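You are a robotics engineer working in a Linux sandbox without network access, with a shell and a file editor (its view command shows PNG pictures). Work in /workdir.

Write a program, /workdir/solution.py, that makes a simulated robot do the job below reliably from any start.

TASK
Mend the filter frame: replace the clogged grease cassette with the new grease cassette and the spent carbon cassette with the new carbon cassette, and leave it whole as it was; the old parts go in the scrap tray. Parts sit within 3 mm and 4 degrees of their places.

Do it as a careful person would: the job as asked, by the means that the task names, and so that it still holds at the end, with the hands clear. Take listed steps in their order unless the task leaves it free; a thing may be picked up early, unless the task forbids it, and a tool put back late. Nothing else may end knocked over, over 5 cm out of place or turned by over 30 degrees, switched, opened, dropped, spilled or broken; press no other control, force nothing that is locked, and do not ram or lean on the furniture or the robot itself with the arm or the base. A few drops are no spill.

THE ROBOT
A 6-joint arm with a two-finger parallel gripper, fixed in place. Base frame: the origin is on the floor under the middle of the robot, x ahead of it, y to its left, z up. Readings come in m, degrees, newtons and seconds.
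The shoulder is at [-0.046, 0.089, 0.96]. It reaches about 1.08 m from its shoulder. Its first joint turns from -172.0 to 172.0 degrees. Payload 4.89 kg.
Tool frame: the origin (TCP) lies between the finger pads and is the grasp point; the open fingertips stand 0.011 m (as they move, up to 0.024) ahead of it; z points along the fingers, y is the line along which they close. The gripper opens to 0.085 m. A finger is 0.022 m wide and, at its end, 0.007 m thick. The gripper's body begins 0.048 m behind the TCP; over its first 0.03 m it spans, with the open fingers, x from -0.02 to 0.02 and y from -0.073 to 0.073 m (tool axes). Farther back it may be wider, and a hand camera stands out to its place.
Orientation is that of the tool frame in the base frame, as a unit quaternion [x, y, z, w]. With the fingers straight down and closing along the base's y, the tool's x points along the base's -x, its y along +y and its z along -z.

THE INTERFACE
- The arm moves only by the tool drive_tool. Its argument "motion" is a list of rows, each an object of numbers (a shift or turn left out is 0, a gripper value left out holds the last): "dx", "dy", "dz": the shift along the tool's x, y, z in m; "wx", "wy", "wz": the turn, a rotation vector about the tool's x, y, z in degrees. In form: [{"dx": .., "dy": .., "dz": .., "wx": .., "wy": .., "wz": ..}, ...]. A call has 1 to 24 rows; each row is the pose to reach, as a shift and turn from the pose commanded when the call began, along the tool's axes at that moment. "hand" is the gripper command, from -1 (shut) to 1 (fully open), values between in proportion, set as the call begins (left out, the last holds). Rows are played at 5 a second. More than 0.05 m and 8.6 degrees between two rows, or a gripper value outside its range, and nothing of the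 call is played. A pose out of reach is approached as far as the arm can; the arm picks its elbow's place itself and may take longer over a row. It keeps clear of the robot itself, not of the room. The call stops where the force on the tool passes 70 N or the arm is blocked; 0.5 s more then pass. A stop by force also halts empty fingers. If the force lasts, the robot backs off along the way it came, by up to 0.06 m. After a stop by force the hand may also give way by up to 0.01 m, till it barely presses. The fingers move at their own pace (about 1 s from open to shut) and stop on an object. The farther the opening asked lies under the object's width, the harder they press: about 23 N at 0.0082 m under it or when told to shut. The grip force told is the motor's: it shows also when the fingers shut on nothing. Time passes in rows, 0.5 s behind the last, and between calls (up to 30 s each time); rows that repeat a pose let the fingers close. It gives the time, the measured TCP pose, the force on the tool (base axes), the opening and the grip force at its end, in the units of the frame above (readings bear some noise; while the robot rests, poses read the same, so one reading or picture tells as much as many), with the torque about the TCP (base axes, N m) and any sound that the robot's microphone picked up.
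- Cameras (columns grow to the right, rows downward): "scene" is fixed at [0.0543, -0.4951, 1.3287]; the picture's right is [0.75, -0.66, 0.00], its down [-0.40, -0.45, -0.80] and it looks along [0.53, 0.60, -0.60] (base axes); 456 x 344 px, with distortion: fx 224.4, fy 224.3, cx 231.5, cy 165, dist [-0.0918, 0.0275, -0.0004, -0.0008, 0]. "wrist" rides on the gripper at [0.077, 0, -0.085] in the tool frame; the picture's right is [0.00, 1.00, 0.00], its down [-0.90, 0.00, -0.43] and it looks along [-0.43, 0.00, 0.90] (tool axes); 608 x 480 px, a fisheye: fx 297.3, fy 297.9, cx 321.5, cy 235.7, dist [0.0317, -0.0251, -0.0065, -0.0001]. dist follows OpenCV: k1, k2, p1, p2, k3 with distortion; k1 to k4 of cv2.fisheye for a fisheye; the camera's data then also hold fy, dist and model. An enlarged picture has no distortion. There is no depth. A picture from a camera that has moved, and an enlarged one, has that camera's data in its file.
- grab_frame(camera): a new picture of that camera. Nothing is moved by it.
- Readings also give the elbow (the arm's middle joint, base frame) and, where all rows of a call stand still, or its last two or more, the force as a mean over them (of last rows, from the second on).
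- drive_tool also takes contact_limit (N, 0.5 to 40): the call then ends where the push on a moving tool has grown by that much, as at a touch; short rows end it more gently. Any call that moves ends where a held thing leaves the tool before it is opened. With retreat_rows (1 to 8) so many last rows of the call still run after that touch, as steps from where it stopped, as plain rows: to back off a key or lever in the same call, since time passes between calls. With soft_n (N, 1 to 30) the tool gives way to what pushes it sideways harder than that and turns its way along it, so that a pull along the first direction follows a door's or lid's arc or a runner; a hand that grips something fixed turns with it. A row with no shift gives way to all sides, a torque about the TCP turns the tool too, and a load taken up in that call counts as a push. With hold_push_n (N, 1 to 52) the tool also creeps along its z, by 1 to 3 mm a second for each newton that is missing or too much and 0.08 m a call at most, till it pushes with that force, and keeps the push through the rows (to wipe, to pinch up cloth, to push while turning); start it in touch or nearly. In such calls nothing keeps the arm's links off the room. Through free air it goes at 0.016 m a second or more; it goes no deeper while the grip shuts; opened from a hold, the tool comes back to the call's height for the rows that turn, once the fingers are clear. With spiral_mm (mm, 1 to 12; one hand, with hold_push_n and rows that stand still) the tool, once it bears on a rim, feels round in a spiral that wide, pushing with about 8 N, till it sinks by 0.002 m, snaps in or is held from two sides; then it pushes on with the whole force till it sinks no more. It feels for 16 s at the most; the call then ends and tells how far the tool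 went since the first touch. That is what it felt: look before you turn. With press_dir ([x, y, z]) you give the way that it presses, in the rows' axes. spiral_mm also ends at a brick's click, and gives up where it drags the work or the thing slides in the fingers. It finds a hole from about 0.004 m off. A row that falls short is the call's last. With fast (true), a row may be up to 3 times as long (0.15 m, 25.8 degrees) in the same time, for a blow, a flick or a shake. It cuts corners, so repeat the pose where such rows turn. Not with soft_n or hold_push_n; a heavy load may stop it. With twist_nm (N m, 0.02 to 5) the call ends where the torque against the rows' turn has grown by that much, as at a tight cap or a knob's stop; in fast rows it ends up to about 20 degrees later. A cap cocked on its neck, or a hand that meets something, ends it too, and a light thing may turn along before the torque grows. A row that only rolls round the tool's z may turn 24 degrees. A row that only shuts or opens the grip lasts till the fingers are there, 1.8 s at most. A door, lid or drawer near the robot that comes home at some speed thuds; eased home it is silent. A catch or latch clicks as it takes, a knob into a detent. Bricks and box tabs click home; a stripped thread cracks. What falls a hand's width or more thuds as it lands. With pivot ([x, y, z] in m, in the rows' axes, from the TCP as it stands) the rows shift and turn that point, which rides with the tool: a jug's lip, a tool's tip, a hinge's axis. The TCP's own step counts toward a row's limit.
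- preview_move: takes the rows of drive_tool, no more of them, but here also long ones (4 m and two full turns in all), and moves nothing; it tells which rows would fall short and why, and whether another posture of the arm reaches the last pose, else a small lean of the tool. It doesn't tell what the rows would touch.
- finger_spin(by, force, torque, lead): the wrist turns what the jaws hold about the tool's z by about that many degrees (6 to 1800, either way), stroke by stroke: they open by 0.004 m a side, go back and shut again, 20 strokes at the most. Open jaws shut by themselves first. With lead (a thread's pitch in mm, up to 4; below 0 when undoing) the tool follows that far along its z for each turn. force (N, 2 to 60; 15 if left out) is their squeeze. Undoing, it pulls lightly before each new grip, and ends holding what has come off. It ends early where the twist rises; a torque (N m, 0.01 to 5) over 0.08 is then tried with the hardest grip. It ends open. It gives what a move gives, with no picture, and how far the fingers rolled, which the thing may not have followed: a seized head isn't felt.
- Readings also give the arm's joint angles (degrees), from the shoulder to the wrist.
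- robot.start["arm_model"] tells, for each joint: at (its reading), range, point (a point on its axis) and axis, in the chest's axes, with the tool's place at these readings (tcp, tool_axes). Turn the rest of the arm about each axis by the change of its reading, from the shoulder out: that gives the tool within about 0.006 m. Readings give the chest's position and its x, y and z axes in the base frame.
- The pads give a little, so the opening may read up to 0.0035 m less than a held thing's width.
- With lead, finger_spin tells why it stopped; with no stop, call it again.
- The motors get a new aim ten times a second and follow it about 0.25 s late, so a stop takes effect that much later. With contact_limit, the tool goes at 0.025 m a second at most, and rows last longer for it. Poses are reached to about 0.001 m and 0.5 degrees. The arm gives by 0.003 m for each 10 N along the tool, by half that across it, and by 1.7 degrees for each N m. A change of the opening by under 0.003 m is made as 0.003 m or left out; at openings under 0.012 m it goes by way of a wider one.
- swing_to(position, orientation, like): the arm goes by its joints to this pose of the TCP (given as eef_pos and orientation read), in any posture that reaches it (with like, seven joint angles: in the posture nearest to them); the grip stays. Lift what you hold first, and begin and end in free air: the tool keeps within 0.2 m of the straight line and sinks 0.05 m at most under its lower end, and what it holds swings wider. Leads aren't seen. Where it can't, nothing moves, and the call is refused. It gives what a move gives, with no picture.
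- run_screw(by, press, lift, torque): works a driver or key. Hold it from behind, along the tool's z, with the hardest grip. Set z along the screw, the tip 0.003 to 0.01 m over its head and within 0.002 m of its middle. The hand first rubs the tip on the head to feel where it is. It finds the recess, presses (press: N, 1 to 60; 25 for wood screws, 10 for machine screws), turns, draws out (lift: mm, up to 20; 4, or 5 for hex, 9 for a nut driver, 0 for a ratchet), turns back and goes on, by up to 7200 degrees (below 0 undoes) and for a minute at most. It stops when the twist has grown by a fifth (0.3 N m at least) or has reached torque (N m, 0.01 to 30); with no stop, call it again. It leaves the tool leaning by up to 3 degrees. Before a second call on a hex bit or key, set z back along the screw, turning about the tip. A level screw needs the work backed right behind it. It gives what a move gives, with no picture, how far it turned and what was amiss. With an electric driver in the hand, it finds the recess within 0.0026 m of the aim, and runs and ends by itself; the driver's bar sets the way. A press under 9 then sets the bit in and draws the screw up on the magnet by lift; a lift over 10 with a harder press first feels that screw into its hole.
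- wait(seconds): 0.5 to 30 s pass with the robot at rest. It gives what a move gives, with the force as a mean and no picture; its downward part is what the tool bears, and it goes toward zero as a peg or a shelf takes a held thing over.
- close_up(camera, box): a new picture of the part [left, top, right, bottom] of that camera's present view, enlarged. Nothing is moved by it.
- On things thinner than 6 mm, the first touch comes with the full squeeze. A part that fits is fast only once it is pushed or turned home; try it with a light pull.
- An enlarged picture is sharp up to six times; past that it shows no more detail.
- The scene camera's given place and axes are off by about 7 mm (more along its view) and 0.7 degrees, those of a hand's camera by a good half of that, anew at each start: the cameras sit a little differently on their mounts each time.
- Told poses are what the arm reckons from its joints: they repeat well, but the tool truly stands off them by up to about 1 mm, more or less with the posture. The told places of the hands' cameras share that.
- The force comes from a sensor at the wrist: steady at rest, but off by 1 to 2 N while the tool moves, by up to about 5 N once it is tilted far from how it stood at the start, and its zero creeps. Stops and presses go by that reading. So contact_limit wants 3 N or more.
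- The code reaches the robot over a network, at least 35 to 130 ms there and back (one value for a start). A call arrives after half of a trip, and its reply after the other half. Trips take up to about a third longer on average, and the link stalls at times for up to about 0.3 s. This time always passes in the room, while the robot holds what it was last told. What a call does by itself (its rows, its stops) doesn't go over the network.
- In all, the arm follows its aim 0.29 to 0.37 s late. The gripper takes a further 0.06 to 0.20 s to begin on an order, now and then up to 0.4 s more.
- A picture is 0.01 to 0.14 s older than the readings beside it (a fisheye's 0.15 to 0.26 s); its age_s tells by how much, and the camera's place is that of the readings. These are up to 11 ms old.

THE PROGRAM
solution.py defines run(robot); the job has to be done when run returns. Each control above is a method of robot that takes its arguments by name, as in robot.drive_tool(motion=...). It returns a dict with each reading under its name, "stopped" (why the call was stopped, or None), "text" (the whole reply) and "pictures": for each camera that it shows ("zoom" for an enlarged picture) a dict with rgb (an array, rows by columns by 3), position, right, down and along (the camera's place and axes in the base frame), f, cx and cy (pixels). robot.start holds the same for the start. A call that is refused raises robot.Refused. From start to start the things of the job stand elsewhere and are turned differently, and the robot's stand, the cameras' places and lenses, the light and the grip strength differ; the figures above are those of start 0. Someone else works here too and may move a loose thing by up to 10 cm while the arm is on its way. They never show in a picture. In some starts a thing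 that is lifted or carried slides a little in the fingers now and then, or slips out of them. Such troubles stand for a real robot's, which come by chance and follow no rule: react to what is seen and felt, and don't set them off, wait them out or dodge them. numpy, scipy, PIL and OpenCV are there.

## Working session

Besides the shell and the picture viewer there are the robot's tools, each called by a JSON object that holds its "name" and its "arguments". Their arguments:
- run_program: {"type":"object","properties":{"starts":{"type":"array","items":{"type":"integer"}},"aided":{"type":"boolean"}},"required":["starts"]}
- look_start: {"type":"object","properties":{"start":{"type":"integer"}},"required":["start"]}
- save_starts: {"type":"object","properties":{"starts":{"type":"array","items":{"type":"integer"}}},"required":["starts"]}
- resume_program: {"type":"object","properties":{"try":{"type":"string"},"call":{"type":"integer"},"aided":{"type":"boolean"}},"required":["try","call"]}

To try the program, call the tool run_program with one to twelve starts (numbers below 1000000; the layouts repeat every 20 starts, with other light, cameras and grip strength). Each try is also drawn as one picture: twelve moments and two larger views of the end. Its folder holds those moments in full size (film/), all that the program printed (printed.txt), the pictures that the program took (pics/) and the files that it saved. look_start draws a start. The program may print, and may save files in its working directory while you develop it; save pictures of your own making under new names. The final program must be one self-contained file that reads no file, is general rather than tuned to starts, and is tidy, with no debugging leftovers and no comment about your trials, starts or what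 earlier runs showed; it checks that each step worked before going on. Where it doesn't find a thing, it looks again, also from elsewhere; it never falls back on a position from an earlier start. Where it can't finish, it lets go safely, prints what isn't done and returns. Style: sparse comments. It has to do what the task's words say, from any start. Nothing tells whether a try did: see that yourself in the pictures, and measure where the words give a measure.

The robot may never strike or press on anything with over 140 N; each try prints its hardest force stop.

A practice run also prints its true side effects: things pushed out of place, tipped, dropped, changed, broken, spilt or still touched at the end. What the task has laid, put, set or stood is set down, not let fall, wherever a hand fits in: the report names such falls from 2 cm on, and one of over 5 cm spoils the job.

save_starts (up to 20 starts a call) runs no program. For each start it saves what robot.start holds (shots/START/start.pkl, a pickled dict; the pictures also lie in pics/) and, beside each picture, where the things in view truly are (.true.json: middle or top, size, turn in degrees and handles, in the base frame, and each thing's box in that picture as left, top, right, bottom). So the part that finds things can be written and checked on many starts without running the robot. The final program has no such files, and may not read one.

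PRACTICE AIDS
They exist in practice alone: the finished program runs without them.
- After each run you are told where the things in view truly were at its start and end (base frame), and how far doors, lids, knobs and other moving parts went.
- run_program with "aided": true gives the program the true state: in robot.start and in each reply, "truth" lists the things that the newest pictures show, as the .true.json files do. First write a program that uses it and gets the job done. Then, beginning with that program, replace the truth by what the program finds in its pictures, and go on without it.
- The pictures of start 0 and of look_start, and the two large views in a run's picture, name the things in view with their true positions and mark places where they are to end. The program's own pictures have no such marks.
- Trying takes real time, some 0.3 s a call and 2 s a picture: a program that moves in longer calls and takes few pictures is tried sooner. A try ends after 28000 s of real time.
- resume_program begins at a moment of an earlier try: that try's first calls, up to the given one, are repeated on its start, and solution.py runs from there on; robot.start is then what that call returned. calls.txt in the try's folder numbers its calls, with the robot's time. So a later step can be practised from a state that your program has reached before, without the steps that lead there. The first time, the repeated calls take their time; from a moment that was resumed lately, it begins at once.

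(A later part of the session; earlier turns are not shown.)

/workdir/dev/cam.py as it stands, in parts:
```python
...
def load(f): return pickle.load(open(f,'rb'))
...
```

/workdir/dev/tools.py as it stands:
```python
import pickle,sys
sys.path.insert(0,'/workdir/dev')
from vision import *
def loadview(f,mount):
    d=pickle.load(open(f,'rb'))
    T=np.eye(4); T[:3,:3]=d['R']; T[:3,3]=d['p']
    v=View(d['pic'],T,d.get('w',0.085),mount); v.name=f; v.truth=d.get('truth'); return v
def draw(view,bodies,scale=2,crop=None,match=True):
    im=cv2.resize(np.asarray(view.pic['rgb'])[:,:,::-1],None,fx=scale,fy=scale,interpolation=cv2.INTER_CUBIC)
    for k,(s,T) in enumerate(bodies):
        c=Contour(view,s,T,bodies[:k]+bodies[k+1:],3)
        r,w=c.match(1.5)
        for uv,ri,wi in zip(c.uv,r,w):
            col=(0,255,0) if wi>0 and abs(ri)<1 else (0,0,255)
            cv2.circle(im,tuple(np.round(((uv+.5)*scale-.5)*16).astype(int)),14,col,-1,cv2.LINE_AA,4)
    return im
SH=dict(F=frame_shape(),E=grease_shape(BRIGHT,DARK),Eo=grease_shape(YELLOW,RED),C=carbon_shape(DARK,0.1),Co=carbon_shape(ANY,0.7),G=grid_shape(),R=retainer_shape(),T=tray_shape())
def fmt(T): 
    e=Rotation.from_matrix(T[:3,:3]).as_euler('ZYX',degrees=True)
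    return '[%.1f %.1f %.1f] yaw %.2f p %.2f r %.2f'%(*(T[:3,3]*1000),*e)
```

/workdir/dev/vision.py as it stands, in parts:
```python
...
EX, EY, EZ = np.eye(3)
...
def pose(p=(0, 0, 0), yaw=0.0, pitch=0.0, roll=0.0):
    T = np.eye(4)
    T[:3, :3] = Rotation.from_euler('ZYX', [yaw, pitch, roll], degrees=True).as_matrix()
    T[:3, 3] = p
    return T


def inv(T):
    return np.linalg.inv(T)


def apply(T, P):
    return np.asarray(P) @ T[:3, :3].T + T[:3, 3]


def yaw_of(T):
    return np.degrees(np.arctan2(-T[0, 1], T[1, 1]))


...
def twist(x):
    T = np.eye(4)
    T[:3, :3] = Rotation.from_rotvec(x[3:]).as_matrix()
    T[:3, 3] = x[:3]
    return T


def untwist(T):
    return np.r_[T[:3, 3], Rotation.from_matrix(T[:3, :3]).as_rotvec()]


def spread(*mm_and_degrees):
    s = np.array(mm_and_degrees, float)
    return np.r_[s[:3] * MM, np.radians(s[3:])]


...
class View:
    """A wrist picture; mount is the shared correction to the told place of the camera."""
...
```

View /tmp/a.png

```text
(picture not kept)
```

```bash
cd /workdir/dev; cat > arm.py <<'E'


# ---------------------------------------------------------------- the arm

class Unfinished(Exception):
    """The job can't go on."""


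class Setback(Exception):
    """A step failed, and the part has to be fetched anew."""


def downward(p, yaw=0.0, lean=0.0):
    return pose(p, yaw, 180 + lean)


def raised(T, dz):
    return pose(dz * EZ) @ T


def line(A, B, step, pivot=np.zeros(3)):
    """Tool poses from A to B that take the pivot straight there and never wind the wrist past its back."""
    a, b = yaw_of(A), yaw_of(B)
    p, q = apply(A, pivot), apply(B, pivot)
    first, last = pose(yaw=-a) @ A, pose(yaw=-b) @ B
    tip = np.r_[0, 0, 0, untwist(last @ inv(first))[3:]]
    turn = np.hypot(b - a, np.degrees(np.linalg.norm(tip)))
    n = int(max(np.linalg.norm(q - p) / step, turn / 7.5)) + 1
    poses = []
    for s in np.arange(1, n + 1) / n:
        T = pose(yaw=a + s * (b - a)) @ twist(s * tip) @ first
        T[:3, 3] = p + s * (q - p) - T[:3, :3] @ pivot
        poses.append(T)
    return poses


class Arm:
    def __init__(self, robot):
        self.robot, self.mount = robot, np.eye(4)
        self.note(robot.start)

    def note(self, reply):
        self.tool = pose(reply['eef_pos'])
        self.tool[:3, :3] = Rotation.from_quat(reply['orientation']).as_matrix()
        self.width, self.force, self.stopped = reply['width'], np.array(reply['force']), reply['stopped']
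        self.heard = str(reply.get('heard', ''))

    def drive(self, poses, **options):
        for i in range(0, len(poses), 22):
            rows = [untwist(inv(self.tool) @ T) / spread(1e3, 1e3, 1e3, 1, 1, 1) for T in poses[i:i + 22]]
            motion = [dict(zip(('dx', 'dy', 'dz', 'wx', 'wy', 'wz'), row.tolist())) for row in rows]
            self.note(self.robot.drive_tool(motion=motion, **options))
            if self.stopped:
                break

    def move(self, goal, step=0.035, **options):
        self.drive(line(self.tool, goal, step) + [goal] * 2, **options)

    def look(self):
        reply = self.robot.grab_frame(camera='wrist')
        return View(reply['pictures']['wrist'], self.tool, self.width, self.mount)
E
cat > s1.py <<'E'

import pickle
def run(robot):
    arm = Arm(robot)
    n = [0]
    def look(name):
        reply = robot.grab_frame(camera='wrist')
        pic = reply['pictures']['wrist']
        pickle.dump(dict(pic=pic, p=arm.tool[:3, 3], R=arm.tool[:3, :3], w=arm.width, truth=reply.get('truth')), open(name + '.pkl', 'wb'))
        return View(pic, arm.tool, arm.width, arm.mount), reply.get('truth')
    def go(T):
        arm.move(T, hand=1.0)
        print(np.round(untwist(inv(T) @ arm.tool) / spread(1, 1, 1, 1, 1, 1), 2), arm.stopped)
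    go(downward((0.56, 0.25, 1.2)))
    v, truth = look('s0')
    t = [x for x in truth if x['name'] == 'filter frame'][0]
    F = pose((*t['centre'][:2], 0.752), t['yaw'] + 90) @ pose((-0.016, 0, 0))
    x, y = F[:2, 3]
    go(downward((0.60, y - 0.45, 1.15))); look('s1')
    go(downward((0.50, y - 0.62, 1.15))); look('s2')
    go(downward((0.60, y - 0.62, 1.15))); look('s3')
    go(F @ downward((0.0, -0.1, 0.25)))
    for k, (yaw, lean, back, up) in enumerate([(0, 20, 0.01, 0.14), (80, 0, 0.03, 0.14), (0, -20, 0.08, 0.13), (-80, 0, 0.03, 0.14)]):
        go(F @ pose(yaw=yaw) @ downward((-back, 0, up), 0, lean)); look(f'c{k}')
    go(downward((x - 0.12, y + 0.2, 1.0))); look('t0')
E
cat vision.py arm.py s1.py > ../solution.py
```

```text
(no output)
```

{"name": "run_program", "arguments": {"starts": [0,1,2,3,4,5,6,7,8,9,10,11], "aided": true}}

```text
start 0: the program ran to its end; ended at 32 s after 19 calls; force stops 0; side effects: none; picture: runs/007_start0/film.png
truly, at the start (base frame, m): filter frame middle [0.802, 0.231, 0.792], turned -86.0 degrees; new grease cassette middle [0.61, -0.049, 0.771], turned -92.0 degrees; new carbon cassette middle [0.793, -0.057, 0.767], turned -92.0 degrees; backing grid middle [0.792, 0.295, 0.779], turned -86.0 degrees; backing grid middle [0.801, 0.166, 0.779], turned -86.0 degrees; wire retainer middle [0.782, 0.295, 0.795], turned -86.0 degrees; wire retainer middle [0.791, 0.165, 0.795], turned -86.0 degrees; clogged grease cassette middle [0.787, 0.23, 0.775], turned -86.0 degrees; spent carbon cassette middle [0.796, 0.231, 0.776], turned -86.0 degrees; scrap top [0.739, 0.556, 0.756], turned -92.0 degrees
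truly, at the end (base frame, m): filter frame middle [0.802, 0.231, 0.792], turned -86.0 degrees; new grease cassette middle [0.61, -0.049, 0.771], turned -92.0 degrees; new carbon cassette middle [0.793, -0.057, 0.767], turned -92.0 degrees; backing grid middle [0.792, 0.295, 0.779], turned -86.0 degrees; backing grid middle [0.801, 0.166, 0.779], turned -86.0 degrees; wire retainer middle [0.782, 0.295, 0.795], turned -86.0 degrees; wire retainer middle [0.791, 0.165, 0.795], turned -86.0 degrees; clogged grease cassette middle [0.787, 0.23, 0.775], turned -86.0 degrees; spent carbon cassette middle [0.796, 0.231, 0.776], turned -86.0 degrees; scrap top [0.739, 0.556, 0.756], turned -92.0 degrees; scrap tray middle [0.739, 0.556, 0.772], turned -92.0 degrees; brown work board middle [0.727, 0.251, 0.746], turned -92.0 degrees
[ 0.2   0.1   0.3  -0.    0.   -0.11] None
[ 1.4  -0.28 -0.7  -0.    0.   -0.11] None
[ 0.5   1.12 -0.2  -0.11  0.    0.46] None
[-0.1   0.12  0.2  -0.11  0.    0.  ] None
[ 2.39  0.44  2.3   0.22  0.24 -0.01] None
[-0.45 -0.52  0.05  0.1  -0.05  0.06] None
[ 0.22 -0.32 -0.2   0.4  -0.1  -0.09] None
[ 0.43  0.13 -0.37  0.01  0.19  0.04] None
[ 0.05  0.24  0.1   0.02 -0.16 -0.13] None
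[ 0.04 -0.08 -1.3  -0.23 -0.11  0.  ] None

start 1: the program ran to its end; ended at 32 s after 19 calls; force stops 0; side effects: none; picture: runs/007_start1/film.png
truly, at the start (base frame, m): filter frame middle [0.689, 0.312, 0.792], turned -94.0 degrees; new grease cassette middle [0.59, 0.021, 0.771], turned -90.0 degrees; new carbon cassette middle [0.773, 0.022, 0.767], turned -90.0 degrees; backing grid middle [0.688, 0.377, 0.779], turned -94.0 degrees; backing grid middle [0.678, 0.248, 0.779], turned -94.0 degrees; wire retainer middle [0.678, 0.378, 0.795], turned -94.0 degrees; wire retainer middle [0.668, 0.248, 0.795], turned -94.0 degrees; clogged grease cassette middle [0.673, 0.313, 0.775], turned -94.0 degrees; spent carbon cassette middle [0.683, 0.312, 0.776], turned -94.0 degrees; scrap top [0.692, 0.632, 0.756], turned -90.0 degrees; brown work board middle [0.694, 0.327, 0.746], turned -90.0 degrees
truly, at the end (base frame, m): filter frame middle [0.689, 0.312, 0.792], turned -94.0 degrees; new grease cassette middle [0.59, 0.021, 0.771], turned -90.0 degrees; new carbon cassette middle [0.773, 0.022, 0.767], turned -90.0 degrees; backing grid middle [0.688, 0.377, 0.779], turned -94.0 degrees; backing grid middle [0.678, 0.248, 0.779], turned -94.0 degrees; wire retainer middle [0.678, 0.378, 0.795], turned -94.0 degrees; wire retainer middle [0.668, 0.248, 0.795], turned -94.0 degrees; clogged grease cassette middle [0.673, 0.313, 0.775], turned -94.0 degrees; spent carbon cassette middle [0.683, 0.312, 0.776], turned -94.0 degrees; scrap top [0.692, 0.632, 0.756], turned -90.0 degrees; scrap tray middle [0.692, 0.632, 0.772], turned -90.0 degrees; brown work board middle [0.694, 0.327, 0.746], turned -90.0 degrees
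[ 0.6  -0.6  -0.2  -0.    0.11 -0.11] None
[ 0.7  -0.12 -0.1  -0.11  0.   -0.11] None
[ 0.7   0.08  0.2   0.11 -0.23  0.23] None
[ 0.1   0.68 -0.1   0.11 -0.11  0.23] None
[ 2.25 -0.32 -0.8   0.02  0.46 -0.45] None
[-1.48  0.59 -0.32 -0.13 -0.3   0.05] None
[ 0.22  0.44 -0.6   0.16 -0.02  0.38] None
[ 0.04 -0.31 -0.23 -0.26  0.06 -0.11] None
[ 0.28 -0.28  0.4   0.33 -0.14 -0.  ] None
[-0.26  0.08  0.6   0.   -0.34  0.23] None

start 2: the program ran to its end; ended at 31 s after 19 calls; force stops 0; side effects: none; picture: runs/007_start2/film.png
truly, at the start (base frame, m): filter frame middle [0.597, 0.259, 0.792], turned -95.0 degrees; new grease cassette middle [0.455, -0.033, 0.771], turned -91.0 degrees; new carbon cassette middle [0.693, -0.032, 0.767], turned -79.0 degrees; backing grid middle [0.597, 0.324, 0.779], turned -95.0 degrees; backing grid middle [0.586, 0.195, 0.779], turned -95.0 degrees; wire retainer middle [0.587, 0.325, 0.795], turned -95.0 degrees; wire retainer middle [0.576, 0.196, 0.795], turned -95.0 degrees; clogged grease cassette middle [0.581, 0.26, 0.775], turned -95.0 degrees; spent carbon cassette middle [0.591, 0.259, 0.776], turned -95.0 degrees; scrap top [0.575, 0.574, 0.756], turned -91.0 degrees; scrap tray middle [0.575, 0.574, 0.772], turned -91.0 degrees; brown work board middle [0.567, 0.27, 0.746], turned -91.0 degrees
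truly, at the end (base frame, m): filter frame middle [0.597, 0.259, 0.792], turned -95.0 degrees; new grease cassette middle [0.455, -0.033, 0.771], turned -91.0 degrees; new carbon cassette middle [0.693, -0.032, 0.767], turned -79.0 degrees; backing grid middle [0.597, 0.324, 0.779], turned -95.0 degrees; backing grid middle [0.586, 0.195, 0.779], turned -95.0 degrees; wire retainer middle [0.587, 0.325, 0.795], turned -95.0 degrees; wire retainer middle [0.576, 0.196, 0.795], turned -95.0 degrees; clogged grease cassette middle [0.581, 0.26, 0.775], turned -95.0 degrees; spent carbon cassette middle [0.591, 0.259, 0.776], turned -95.0 degrees; scrap top [0.575, 0.574, 0.756], turned -91.0 degrees; scrap tray middle [0.575, 0.574, 0.772], turned -91.0 degrees; brown work board middle [0.567, 0.27, 0.746], turned -91.0 degrees
[0.2 0.  0.  0.  0.  0. ] None
[ 0.3   0.11 -0.3   0.   -0.11  0.  ] None
[-0.4   0.01 -0.1   0.   -0.11  0.  ] None
[-0.3   0.21  0.    0.11  0.11 -0.  ] None
[ 0.57  0.28 -0.2   0.12  0.22 -0.3 ] None
[-0.42 -0.   -0.9  -0.31  0.07  0.18] None
[ 0.18 -0.16 -0.3   0.09  0.07 -0.05] None
[ 0.75  0.18  0.36 -0.16 -0.18  0.15] None
[ 0.46  0.7   0.    0.33 -0.15 -0.27] None
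[-0.54  0.21  0.1   0.   -0.46  0.23] None

start 3: the program ran to its end; ended at 32 s after 19 calls; force stops 0; side effects: none; picture: runs/007_start3/film.png
truly, at the start (base frame, m): filter frame middle [0.758, 0.214, 0.792], turned -87.0 degrees; new grease cassette middle [0.628, -0.064, 0.771], turned -90.0 degrees; new carbon cassette middle [0.869, -0.065, 0.767], turned 88.0 degrees; backing grid middle [0.75, 0.278, 0.779], turned -87.0 degrees; backing grid middle [0.755, 0.149, 0.779], turned -87.0 degrees; wire retainer middle [0.74, 0.278, 0.795], turned -87.0 degrees; wire retainer middle [0.746, 0.148, 0.795], turned -87.0 degrees; clogged grease cassette middle [0.743, 0.213, 0.775], turned -87.0 degrees; spent carbon cassette middle [0.753, 0.213, 0.776], turned -87.0 degrees; scrap top [0.729, 0.547, 0.756], turned -90.0 degrees; brown work board middle [0.731, 0.242, 0.746], turned -90.0 degrees
truly, at the end (base frame, m): filter frame middle [0.758, 0.214, 0.792], turned -87.0 degrees; new grease cassette middle [0.628, -0.064, 0.771], turned -90.0 degrees; new carbon cassette middle [0.869, -0.065, 0.767], turned 88.0 degrees; backing grid middle [0.75, 0.278, 0.779], turned -87.0 degrees; backing grid middle [0.755, 0.149, 0.779], turned -87.0 degrees; wire retainer middle [0.74, 0.278, 0.795], turned -87.0 degrees; wire retainer middle [0.746, 0.148, 0.795], turned -87.0 degrees; clogged grease cassette middle [0.743, 0.213, 0.775], turned -87.0 degrees; spent carbon cassette middle [0.753, 0.213, 0.776], turned -87.0 degrees; scrap top [0.729, 0.547, 0.756], turned -90.0 degrees; scrap tray middle [0.729, 0.547, 0.772], turned -90.0 degrees; brown work board middle [0.731, 0.242, 0.746], turned -90.0 degrees
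[0.8  0.3  0.1  0.   0.   0.23] None
[-2.3  -0.26 -0.2   0.23 -0.23 -0.34] None
[-0.2   0.54  0.2  -0.34  0.34  0.23] None
[ 0.5   0.44 -0.2   0.11 -0.23 -0.34] None
[-1.89 -1.1   0.6  -0.24  0.22  0.14] None
[-0.19 -0.24  0.36  0.15 -0.19  0.12] None
[-0.04 -0.23 -0.2  -0.23  0.26  0.29] None
[-0.17 -0.19  0.28 -0.5  -0.18  0.06] None
[ 0.19 -0.34  0.1   0.14 -0.55 -0.24] None
[ 0.22 -0.66 -0.6  -0.46 -0.11  0.  ] None

start 4: the program ran to its end; ended at 30 s after 19 calls; force stops 0; side effects: none; picture: runs/007_start4/film.png
truly, at the start (base frame, m): filter frame middle [0.649, 0.295, 0.792], turned -80.0 degrees; new grease cassette middle [0.574, -0.04, 0.771], turned 97.0 degrees; new carbon cassette middle [0.827, -0.038, 0.767], turned -99.0 degrees; backing grid middle [0.632, 0.358, 0.779], turned -80.0 degrees; backing grid middle [0.654, 0.229, 0.779], turned -80.0 degrees; wire retainer middle [0.622, 0.356, 0.795], turned -80.0 degrees; wire retainer middle [0.644, 0.228, 0.795], turned -80.0 degrees; clogged grease cassette middle [0.633, 0.292, 0.775], turned -80.0 degrees; spent carbon cassette middle [0.643, 0.294, 0.776], turned -80.0 degrees; scrap top [0.665, 0.624, 0.756], turned -89.0 degrees; brown work board middle [0.669, 0.319, 0.746], turned -89.0 degrees
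truly, at the end (base frame, m): filter frame middle [0.649, 0.295, 0.792], turned -80.0 degrees; new grease cassette middle [0.574, -0.04, 0.771], turned 97.0 degrees; new carbon cassette middle [0.827, -0.038, 0.767], turned -99.0 degrees; backing grid middle [0.632, 0.358, 0.779], turned -80.0 degrees; backing grid middle [0.654, 0.229, 0.779], turned -80.0 degrees; wire retainer middle [0.622, 0.356, 0.795], turned -80.0 degrees; wire retainer middle [0.644, 0.228, 0.795], turned -80.0 degrees; clogged grease cassette middle [0.633, 0.292, 0.775], turned -80.0 degrees; spent carbon cassette middle [0.643, 0.294, 0.776], turned -80.0 degrees; scrap top [0.665, 0.624, 0.756], turned -89.0 degrees; scrap tray middle [0.665, 0.624, 0.772], turned -89.0 degrees; brown work board middle [0.669, 0.319, 0.746], turned -89.0 degrees
[ 0.   -0.3   0.6  -0.    0.11 -0.11] None
[ 1.4  -0.32 -0.1  -0.    0.11 -0.11] None
[ 0.9   0.18  0.   -0.11  0.    0.46] None
[-0.8   1.28 -0.1  -0.    0.   -0.11] None
[ 0.65 -0.74  1.    0.14 -0.33 -0.1 ] None
[ 0.31  0.05 -0.31 -0.04  0.34 -0.03] None
[ 0.12  0.54  0.1   0.08 -0.08  0.16] None
[-0.12 -0.   -0.81  0.15 -0.33 -0.05] None
[-0.66  0.31  1.1   0.38  0.15  0.05] None
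[ 1.24 -0.22  0.2   0.11 -0.34 -0.23] None

start 5: the program ran to its end; ended at 31 s after 19 calls; force stops 0; side effects: none; picture: runs/007_start5/film.png
truly, at the start (base frame, m): filter frame middle [0.706, 0.343, 0.792], turned -90.0 degrees; new grease cassette middle [0.517, 0.073, 0.771], turned -90.0 degrees; new carbon cassette middle [0.7, 0.073, 0.767], turned -90.0 degrees; backing grid middle [0.7, 0.408, 0.779], turned -90.0 degrees; backing grid middle [0.7, 0.278, 0.779], turned -90.0 degrees; wire retainer middle [0.69, 0.408, 0.795], turned -90.0 degrees; wire retainer middle [0.69, 0.278, 0.795], turned -90.0 degrees; clogged grease cassette middle [0.69, 0.343, 0.775], turned -90.0 degrees; spent carbon cassette middle [0.7, 0.343, 0.776], turned -90.0 degrees; scrap top [0.619, 0.683, 0.756], turned -90.0 degrees; brown work board middle [0.621, 0.378, 0.746], turned -90.0 degrees
truly, at the end (base frame, m): filter frame middle [0.706, 0.343, 0.792], turned -90.0 degrees; new grease cassette middle [0.517, 0.073, 0.771], turned -90.0 degrees; new carbon cassette middle [0.7, 0.073, 0.767], turned -90.0 degrees; backing grid middle [0.7, 0.408, 0.779], turned -90.0 degrees; backing grid middle [0.7, 0.278, 0.779], turned -90.0 degrees; wire retainer middle [0.69, 0.408, 0.795], turned -90.0 degrees; wire retainer middle [0.69, 0.278, 0.795], turned -90.0 degrees; clogged grease cassette middle [0.69, 0.343, 0.775], turned -90.0 degrees; spent carbon cassette middle [0.7, 0.343, 0.776], turned -90.0 degrees; scrap top [0.619, 0.683, 0.756], turned -90.0 degrees; scrap tray middle [0.619, 0.683, 0.772], turned -90.0 degrees; brown work board middle [0.621, 0.378, 0.746], turned -90.0 degrees; leaflet middle [0.955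, 0.381, 0.873], turned -86.0 degrees
[-0.1  -0.4  -0.2   0.    0.    0.11] None
[-0.7  -0.2   0.    0.11  0.    0.11] None
[-0.3  -0.6   0.3  -0.23 -0.23 -0.34] None
[-0.8   0.4   1.   -0.11  0.11  0.11] None
[ 0.6  -0.4   1.5   0.    0.11  0.11] None
[ 0.37 -0.4   0.45  0.23 -0.08  0.04] None
[ 0.2  -0.35  0.2  -0.1  -0.24  0.14] None
[-0.41 -0.1   0.04  0.05 -0.04 -0.36] None
[-0.27 -1.05 -0.5  -0.09  0.07  0.02] None
[-0.4   1.1   0.4   0.    0.11  0.23] None

start 6: the program ran to its end; ended at 31 s after 19 calls; force stops 0; side effects: none; picture: runs/007_start6/film.png
truly, at the start (base frame, m): filter frame middle [0.811, 0.299, 0.792], turned -94.0 degrees; new grease cassette middle [0.688, -0.007, 0.771], turned -89.0 degrees; new carbon cassette middle [0.871, -0.003, 0.767], turned -89.0 degrees; backing grid middle [0.81, 0.364, 0.779], turned -94.0 degrees; backing grid middle [0.801, 0.234, 0.779], turned -94.0 degrees; wire retainer middle [0.8, 0.365, 0.795], turned -94.0 degrees; wire retainer middle [0.791, 0.235, 0.795], turned -94.0 degrees; clogged grease cassette middle [0.795, 0.3, 0.775], turned -94.0 degrees; spent carbon cassette middle [0.805, 0.299, 0.776], turned -94.0 degrees; scrap top [0.778, 0.605, 0.756], turned -89.0 degrees; brown work board middle [0.785, 0.3, 0.746], turned -89.0 degrees
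truly, at the end (base frame, m): filter frame middle [0.811, 0.299, 0.792], turned -94.0 degrees; new grease cassette middle [0.688, -0.007, 0.771], turned -89.0 degrees; new carbon cassette middle [0.871, -0.003, 0.767], turned -89.0 degrees; backing grid middle [0.81, 0.364, 0.779], turned -94.0 degrees; backing grid middle [0.801, 0.234, 0.779], turned -94.0 degrees; wire retainer middle [0.8, 0.365, 0.795], turned -94.0 degrees; wire retainer middle [0.791, 0.235, 0.795], turned -94.0 degrees; clogged grease cassette middle [0.795, 0.3, 0.775], turned -94.0 degrees; spent carbon cassette middle [0.805, 0.299, 0.776], turned -94.0 degrees; scrap top [0.778, 0.605, 0.756], turned -89.0 degrees; scrap tray middle [0.778, 0.605, 0.772], turned -89.0 degrees; brown work board middle [0.785, 0.3, 0.746], turned -89.0 degrees
[ 0.9 -0.2  0.   0.   0.   0. ] None
[-0.6  -0.12  0.8   0.    0.    0.  ] None
[0.5  0.38 0.2  0.   0.   0.  ] None
[-0.1   0.38 -0.3   0.    0.    0.  ] None
[-0.54 -0.02 -0.2   0.    0.11  0.24] None
[ 0.59 -0.15  0.   -0.08 -0.05 -0.17] None
[ 0.25 -0.29  0.2   0.23 -0.11  0.13] None
[-0.32 -0.1  -0.95  0.22  0.29 -0.09] None
[-0.27  0.17  0.5  -0.18  0.32 -0.16] None
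[ 0.24  1.28  0.2   0.34 -0.23 -0.  ] None

start 7: the program ran to its end; ended at 32 s after 19 calls; force stops 0; side effects: none; picture: runs/007_start7/film.png
truly, at the start (base frame, m): filter frame middle [0.665, 0.198, 0.792], turned -93.0 degrees; new grease cassette middle [0.593, -0.132, 0.771], turned 95.0 degrees; new carbon cassette middle [0.83, -0.126, 0.767], turned 6.0 degrees; backing grid middle [0.662, 0.264, 0.779], turned -93.0 degrees; backing grid middle [0.655, 0.134, 0.779], turned -93.0 degrees; wire retainer middle [0.652, 0.264, 0.795], turned -93.0 degrees; wire retainer middle [0.645, 0.134, 0.795], turned -93.0 degrees; clogged grease cassette middle [0.649, 0.199, 0.775], turned -93.0 degrees; spent carbon cassette middle [0.659, 0.199, 0.776], turned -93.0 degrees; scrap top [0.722, 0.518, 0.756], turned -90.0 degrees; scrap tray middle [0.722, 0.518, 0.772], turned -90.0 degrees
truly, at the end (base frame, m): filter frame middle [0.665, 0.198, 0.792], turned -93.0 degrees; new grease cassette middle [0.593, -0.132, 0.771], turned 95.0 degrees; new carbon cassette middle [0.83, -0.126, 0.767], turned 6.0 degrees; backing grid middle [0.662, 0.264, 0.779], turned -93.0 degrees; backing grid middle [0.655, 0.134, 0.779], turned -93.0 degrees; wire retainer middle [0.652, 0.264, 0.795], turned -93.0 degrees; wire retainer middle [0.645, 0.134, 0.795], turned -93.0 degrees; clogged grease cassette middle [0.649, 0.199, 0.775], turned -93.0 degrees; spent carbon cassette middle [0.659, 0.199, 0.776], turned -93.0 degrees; scrap top [0.722, 0.518, 0.756], turned -90.0 degrees; scrap tray middle [0.722, 0.518, 0.772], turned -90.0 degrees; brown work board middle [0.721, 0.213, 0.746], turned -90.0 degrees
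[ 0.7  0.2 -0.2  0.   0.   0. ] None
[-0.6  -0.24  0.7   0.    0.    0.  ] None
[ 0.1  -0.24 -0.2   0.    0.    0.  ] None
[0.   0.26 0.4  0.   0.   0.  ] None
[ 0.09  0.12 -0.4  -0.11  0.12  0.09] None
[-0.1  -0.45 -0.57  0.17 -0.06  0.06] None
[-0.56  0.21  0.4   0.12 -0.34  0.24] None
[-0.5  -1.1  -0.14  0.11  0.07 -0.34] None
[ 0.25 -0.54  0.6   0.17 -0.15  0.11] None
[ 0.82 -0.64 -0.8  -0.34 -0.11 -0.11] None

start 8: the program ran to its end; ended at 31 s after 19 calls; force stops 0; side effects: none; picture: runs/007_start8/film.png
truly, at the start (base frame, m): filter frame middle [0.803, 0.366, 0.792], turned -81.0 degrees; new grease cassette middle [0.589, 0.079, 0.771], turned 90.0 degrees; new carbon cassette middle [0.857, 0.058, 0.767], turned -78.0 degrees; backing grid middle [0.788, 0.43, 0.779], turned -81.0 degrees; backing grid middle [0.807, 0.301, 0.779], turned -81.0 degrees; wire retainer middle [0.778, 0.428, 0.795], turned -81.0 degrees; wire retainer middle [0.797, 0.3, 0.795], turned -81.0 degrees; clogged grease cassette middle [0.788, 0.364, 0.775], turned -81.0 degrees; spent carbon cassette middle [0.798, 0.365, 0.776], turned -81.0 degrees; scrap top [0.728, 0.695, 0.756], turned -90.0 degrees
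truly, at the end (base frame, m): filter frame middle [0.803, 0.366, 0.792], turned -81.0 degrees; new grease cassette middle [0.589, 0.079, 0.771], turned 90.0 degrees; new carbon cassette middle [0.857, 0.058, 0.767], turned -78.0 degrees; backing grid middle [0.788, 0.43, 0.779], turned -81.0 degrees; backing grid middle [0.807, 0.301, 0.779], turned -81.0 degrees; wire retainer middle [0.778, 0.428, 0.795], turned -81.0 degrees; wire retainer middle [0.797, 0.3, 0.795], turned -81.0 degrees; clogged grease cassette middle [0.788, 0.364, 0.775], turned -81.0 degrees; spent carbon cassette middle [0.798, 0.365, 0.776], turned -81.0 degrees; scrap top [0.728, 0.695, 0.756], turned -90.0 degrees; scrap tray middle [0.728, 0.695, 0.772], turned -90.0 degrees; brown work board middle [0.729, 0.39, 0.746], turned -90.0 degrees
[-0.1 -0.1 -0.1  0.   0.   0. ] None
[0.1 0.  0.5 0.  0.  0. ] None
[0.4 0.  0.3 0.  0.  0. ] None
[-0.2 -0.1  0.3  0.   0.   0. ] None
[-0.1   0.26 -1.1   0.02 -0.23  0.17] None
[ 0.97 -0.05  0.67 -0.05  0.22 -0.22] None
[-0.21 -0.52 -0.5   0.08  0.08  0.13] None
[-0.28 -0.62 -0.11 -0.17  0.01 -0.05] None
[ 0.68 -0.64  0.6  -0.07 -0.09  0.04] None
[-0.5  -0.1  -0.4   0.23  0.   -0.  ] None

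start 9: the program ran to its end; ended at 33 s after 19 calls; force stops 0; side effects: none; picture: runs/007_start9/film.png
truly, at the start (base frame, m): filter frame middle [0.82, 0.2, 0.792], turned -97.0 degrees; new grease cassette middle [0.66, -0.074, 0.771], turned -92.0 degrees; new carbon cassette middle [0.913, -0.133, 0.767], turned -84.0 degrees; backing grid middle [0.822, 0.265, 0.779], turned -97.0 degrees; backing grid middle [0.806, 0.136, 0.779], turned -97.0 degrees; wire retainer middle [0.812, 0.267, 0.795], turned -97.0 degrees; wire retainer middle [0.796, 0.138, 0.795], turned -97.0 degrees; clogged grease cassette middle [0.804, 0.202, 0.775], turned -97.0 degrees; spent carbon cassette middle [0.814, 0.201, 0.776], turned -97.0 degrees; scrap top [0.784, 0.532, 0.756], turned -92.0 degrees
truly, at the end (base frame, m): filter frame middle [0.82, 0.2, 0.792], turned -97.0 degrees; new grease cassette middle [0.66, -0.074, 0.771], turned -92.0 degrees; new carbon cassette middle [0.913, -0.133, 0.767], turned -84.0 degrees; backing grid middle [0.822, 0.265, 0.779], turned -97.0 degrees; backing grid middle [0.806, 0.136, 0.779], turned -97.0 degrees; wire retainer middle [0.812, 0.267, 0.795], turned -97.0 degrees; wire retainer middle [0.796, 0.138, 0.795], turned -97.0 degrees; clogged grease cassette middle [0.804, 0.202, 0.775], turned -97.0 degrees; spent carbon cassette middle [0.814, 0.201, 0.776], turned -97.0 degrees; scrap top [0.784, 0.532, 0.756], turned -92.0 degrees; scrap tray middle [0.784, 0.532, 0.772], turned -92.0 degrees; brown work board middle [0.774, 0.228, 0.746], turned -92.0 degrees
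[-0.2   0.3   0.6  -0.    0.   -0.11] None
[ 2.   -0.25 -0.7  -0.    0.   -0.11] None
[ 0.1   0.45 -0.1  -0.23 -0.11  0.46] None
[ 0.    0.65  1.2   0.23  0.23 -0.11] None
[ 0.41 -0.25 -0.8  -0.01 -0.23 -0.12] None
[ 0.54  0.07 -0.01 -0.    0.3  -0.13] None
[ 0.37 -0.38 -0.3   0.32 -0.05  0.09] None
[-0.33 -0.09 -0.62 -0.02  0.16  0.22] None
[ 0.72 -0.61  1.3  -0.    0.   -0.24] None
[-0.68  0.45  0.    0.11 -0.11  0.23] None

start 10: the program ran to its end; ended at 33 s after 19 calls; force stops 0; side effects: none; picture: runs/007_start10/film.png
truly, at the start (base frame, m): filter frame middle [0.618, 0.253, 0.792], turned -84.0 degrees; new grease cassette middle [0.479, -0.049, 0.771], turned -90.0 degrees; new carbon cassette middle [0.662, -0.05, 0.767], turned -90.0 degrees; backing grid middle [0.606, 0.317, 0.779], turned -84.0 degrees; backing grid middle [0.619, 0.188, 0.779], turned -84.0 degrees; wire retainer middle [0.596, 0.316, 0.795], turned -84.0 degrees; wire retainer middle [0.609, 0.187, 0.795], turned -84.0 degrees; clogged grease cassette middle [0.603, 0.251, 0.775], turned -84.0 degrees; spent carbon cassette middle [0.613, 0.252, 0.776], turned -84.0 degrees; scrap top [0.587, 0.56, 0.756], turned -90.0 degrees
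truly, at the end (base frame, m): filter frame middle [0.618, 0.253, 0.792], turned -84.0 degrees; new grease cassette middle [0.479, -0.049, 0.771], turned -90.0 degrees; new carbon cassette middle [0.662, -0.05, 0.767], turned -90.0 degrees; backing grid middle [0.606, 0.317, 0.779], turned -84.0 degrees; backing grid middle [0.619, 0.188, 0.779], turned -84.0 degrees; wire retainer middle [0.596, 0.316, 0.795], turned -84.0 degrees; wire retainer middle [0.609, 0.187, 0.795], turned -84.0 degrees; clogged grease cassette middle [0.603, 0.251, 0.775], turned -84.0 degrees; spent carbon cassette middle [0.613, 0.252, 0.776], turned -84.0 degrees; scrap top [0.587, 0.56, 0.756], turned -90.0 degrees; scrap tray middle [0.587, 0.56, 0.772], turned -90.0 degrees; brown work board middle [0.585, 0.255, 0.746], turned -90.0 degrees
[ 0.1   0.1   0.3  -0.11  0.    0.11] None
[-1.8   0.17 -0.5   0.    0.11  0.11] None
[-0.1  -0.63 -0.5   0.    0.11  0.11] None
[-0.4   0.87  0.1   0.11  0.11 -0.46] None
[-1.2   0.3  -0.2   0.13 -0.22  0.16] None
[-0.29 -0.25 -1.06 -0.13 -0.04  0.04] None
[-0.26  0.51 -0.1  -0.01 -0.16 -0.19] None
[ 0.06 -0.58  0.51  0.17  0.06  0.27] None
[ 0.56  0.35 -0.4  -0.09  0.07 -0.1 ] None
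[ 0.89  0.17  0.6  -0.    0.11 -0.23] None

start 11: the program ran to its end; ended at 34 s after 19 calls; force stops 0; side effects: none; picture: runs/007_start11/film.png
truly, at the start (base frame, m): filter frame middle [0.669, 0.218, 0.792], turned -95.0 degrees; new grease cassette middle [0.572, -0.079, 0.771], turned -90.0 degrees; new carbon cassette middle [0.796, -0.142, 0.767], turned 51.0 degrees; backing grid middle [0.669, 0.283, 0.779], turned -95.0 degrees; backing grid middle [0.657, 0.154, 0.779], turned -95.0 degrees; wire retainer middle [0.659, 0.284, 0.795], turned -95.0 degrees; wire retainer middle [0.647, 0.155, 0.795], turned -95.0 degrees; clogged grease cassette middle [0.653, 0.219, 0.775], turned -95.0 degrees; spent carbon cassette middle [0.663, 0.218, 0.776], turned -95.0 degrees; scrap top [0.682, 0.53, 0.756], turned -90.0 degrees; impeller middle [0.629, -0.545, 0.758], turned -90.0 degrees; impeller thumb nut middle [0.729, -0.49, 0.754], turned -90.0 degrees
truly, at the end (base frame, m): filter frame middle [0.669, 0.218, 0.792], turned -95.0 degrees; new grease cassette middle [0.572, -0.079, 0.771], turned -90.0 degrees; new carbon cassette middle [0.796, -0.142, 0.767], turned 51.0 degrees; backing grid middle [0.669, 0.283, 0.779], turned -95.0 degrees; backing grid middle [0.657, 0.154, 0.779], turned -95.0 degrees; wire retainer middle [0.659, 0.284, 0.795], turned -95.0 degrees; wire retainer middle [0.647, 0.155, 0.795], turned -95.0 degrees; clogged grease cassette middle [0.653, 0.219, 0.775], turned -95.0 degrees; spent carbon cassette middle [0.663, 0.218, 0.776], turned -95.0 degrees; scrap top [0.682, 0.53, 0.756], turned -90.0 degrees; scrap tray middle [0.682, 0.53, 0.772], turned -90.0 degrees; brown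 work board middle [0.679, 0.225, 0.746], turned -90.0 degrees
[ 0.2 -0.4 -0.6  0.   0.   0. ] None
[0.   0.21 0.7  0.   0.   0.  ] None
[-0.1  -0.49 -0.1   0.    0.    0.  ] None
[0.   0.71 0.4  0.   0.   0.  ] None
[-0.    0.63 -1.1   0.    0.11  0.04] None
[-0.2  -0.46  0.14 -0.16 -0.05 -0.02] None
[ 0.36  0.11 -0.5   0.09  0.07 -0.14] None
[-0.05  0.76  0.66 -0.06  0.06  0.02] None
[-0.66 -0.3  -0.2  -0.01  0.16  0.06] None
[ 0.06  0.71  0.4   0.46 -0.23  0.11] None
```

```bash
cd /workdir/dev; cat > t3.py <<'E'
from tools import *
for s in (1,3):
    for n in 's0 s1 s2 s3 c0 c1 c2 c3 t0'.split():
        v=loadview(f'/workdir/runs/007_start{s}/{n}.pkl',np.eye(4))
        print(s,n,fmt(inv(v.tool)@v.told),v.pic.get('age_s'))
E
python3 t3.py; python3 - <<'E'
import pickle,cv2,numpy as np
ims=[]
for s in range(12):
    d=pickle.load(open(f'/workdir/runs/007_start{s}/s2.pkl','rb')); ims.append(cv2.resize(d['pic']['rgb'][:,:,::-1],None,fx=.75,fy=.75,interpolation=cv2.INTER_AREA))
cv2.imwrite('/tmp/a.png',np.vstack([np.hstack(ims[i:i+4]) for i in (0,4,8)]))
E
```

```text
1 s0 [76.9 -0.5 -85.0] yaw 90.10 p 0.10 r -25.58 0.2
1 s1 [76.6 -0.5 -85.4] yaw 90.11 p 0.04 r -25.49 0.189
1 s2 [76.7 -0.6 -85.4] yaw 90.02 p 0.12 r -25.44 0.208
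1 s3 [76.9 -0.7 -85.1] yaw 90.03 p 0.13 r -25.55 0.203
1 c0 [76.9 -0.3 -85.3] yaw 89.95 p 0.11 r -25.52 0.199
1 c1 [77.1 -0.3 -85.3] yaw 90.07 p 0.09 r -25.55 0.198
1 c2 [76.2 -0.2 -85.3] yaw 90.11 p 0.08 r -25.48 0.197
1 c3 [76.1 0.4 -85.3] yaw 90.05 p 0.11 r -25.39 0.186
1 t0 [76.7 -0.7 -85.2] yaw 89.99 p 0.12 r -25.55 0.195
3 s0 [76.4 0.1 -85.2] yaw 90.01 p -0.08 r -25.52 0.231
3 s1 [76.6 0.1 -84.9] yaw 90.09 p -0.01 r -25.49 0.239
3 s2 [76.6 0.0 -85.0] yaw 89.97 p -0.16 r -25.57 0.227
3 s3 [76.5 0.3 -85.0] yaw 90.08 p -0.11 r -25.53 0.226
3 c0 [76.6 0.3 -84.9] yaw 90.06 p 0.01 r -25.60 0.226
3 c1 [76.4 -0.1 -85.1] yaw 90.03 p -0.15 r -25.49 0.225
3 c2 [76.4 0.2 -85.2] yaw 90.02 p -0.14 r -25.57 0.211
3 c3 [76.7 0.1 -85.4] yaw 90.02 p 0.15 r -25.47 0.22
3 t0 [76.5 0.3 -84.9] yaw 89.99 p -0.14 r -25.56 0.23
```

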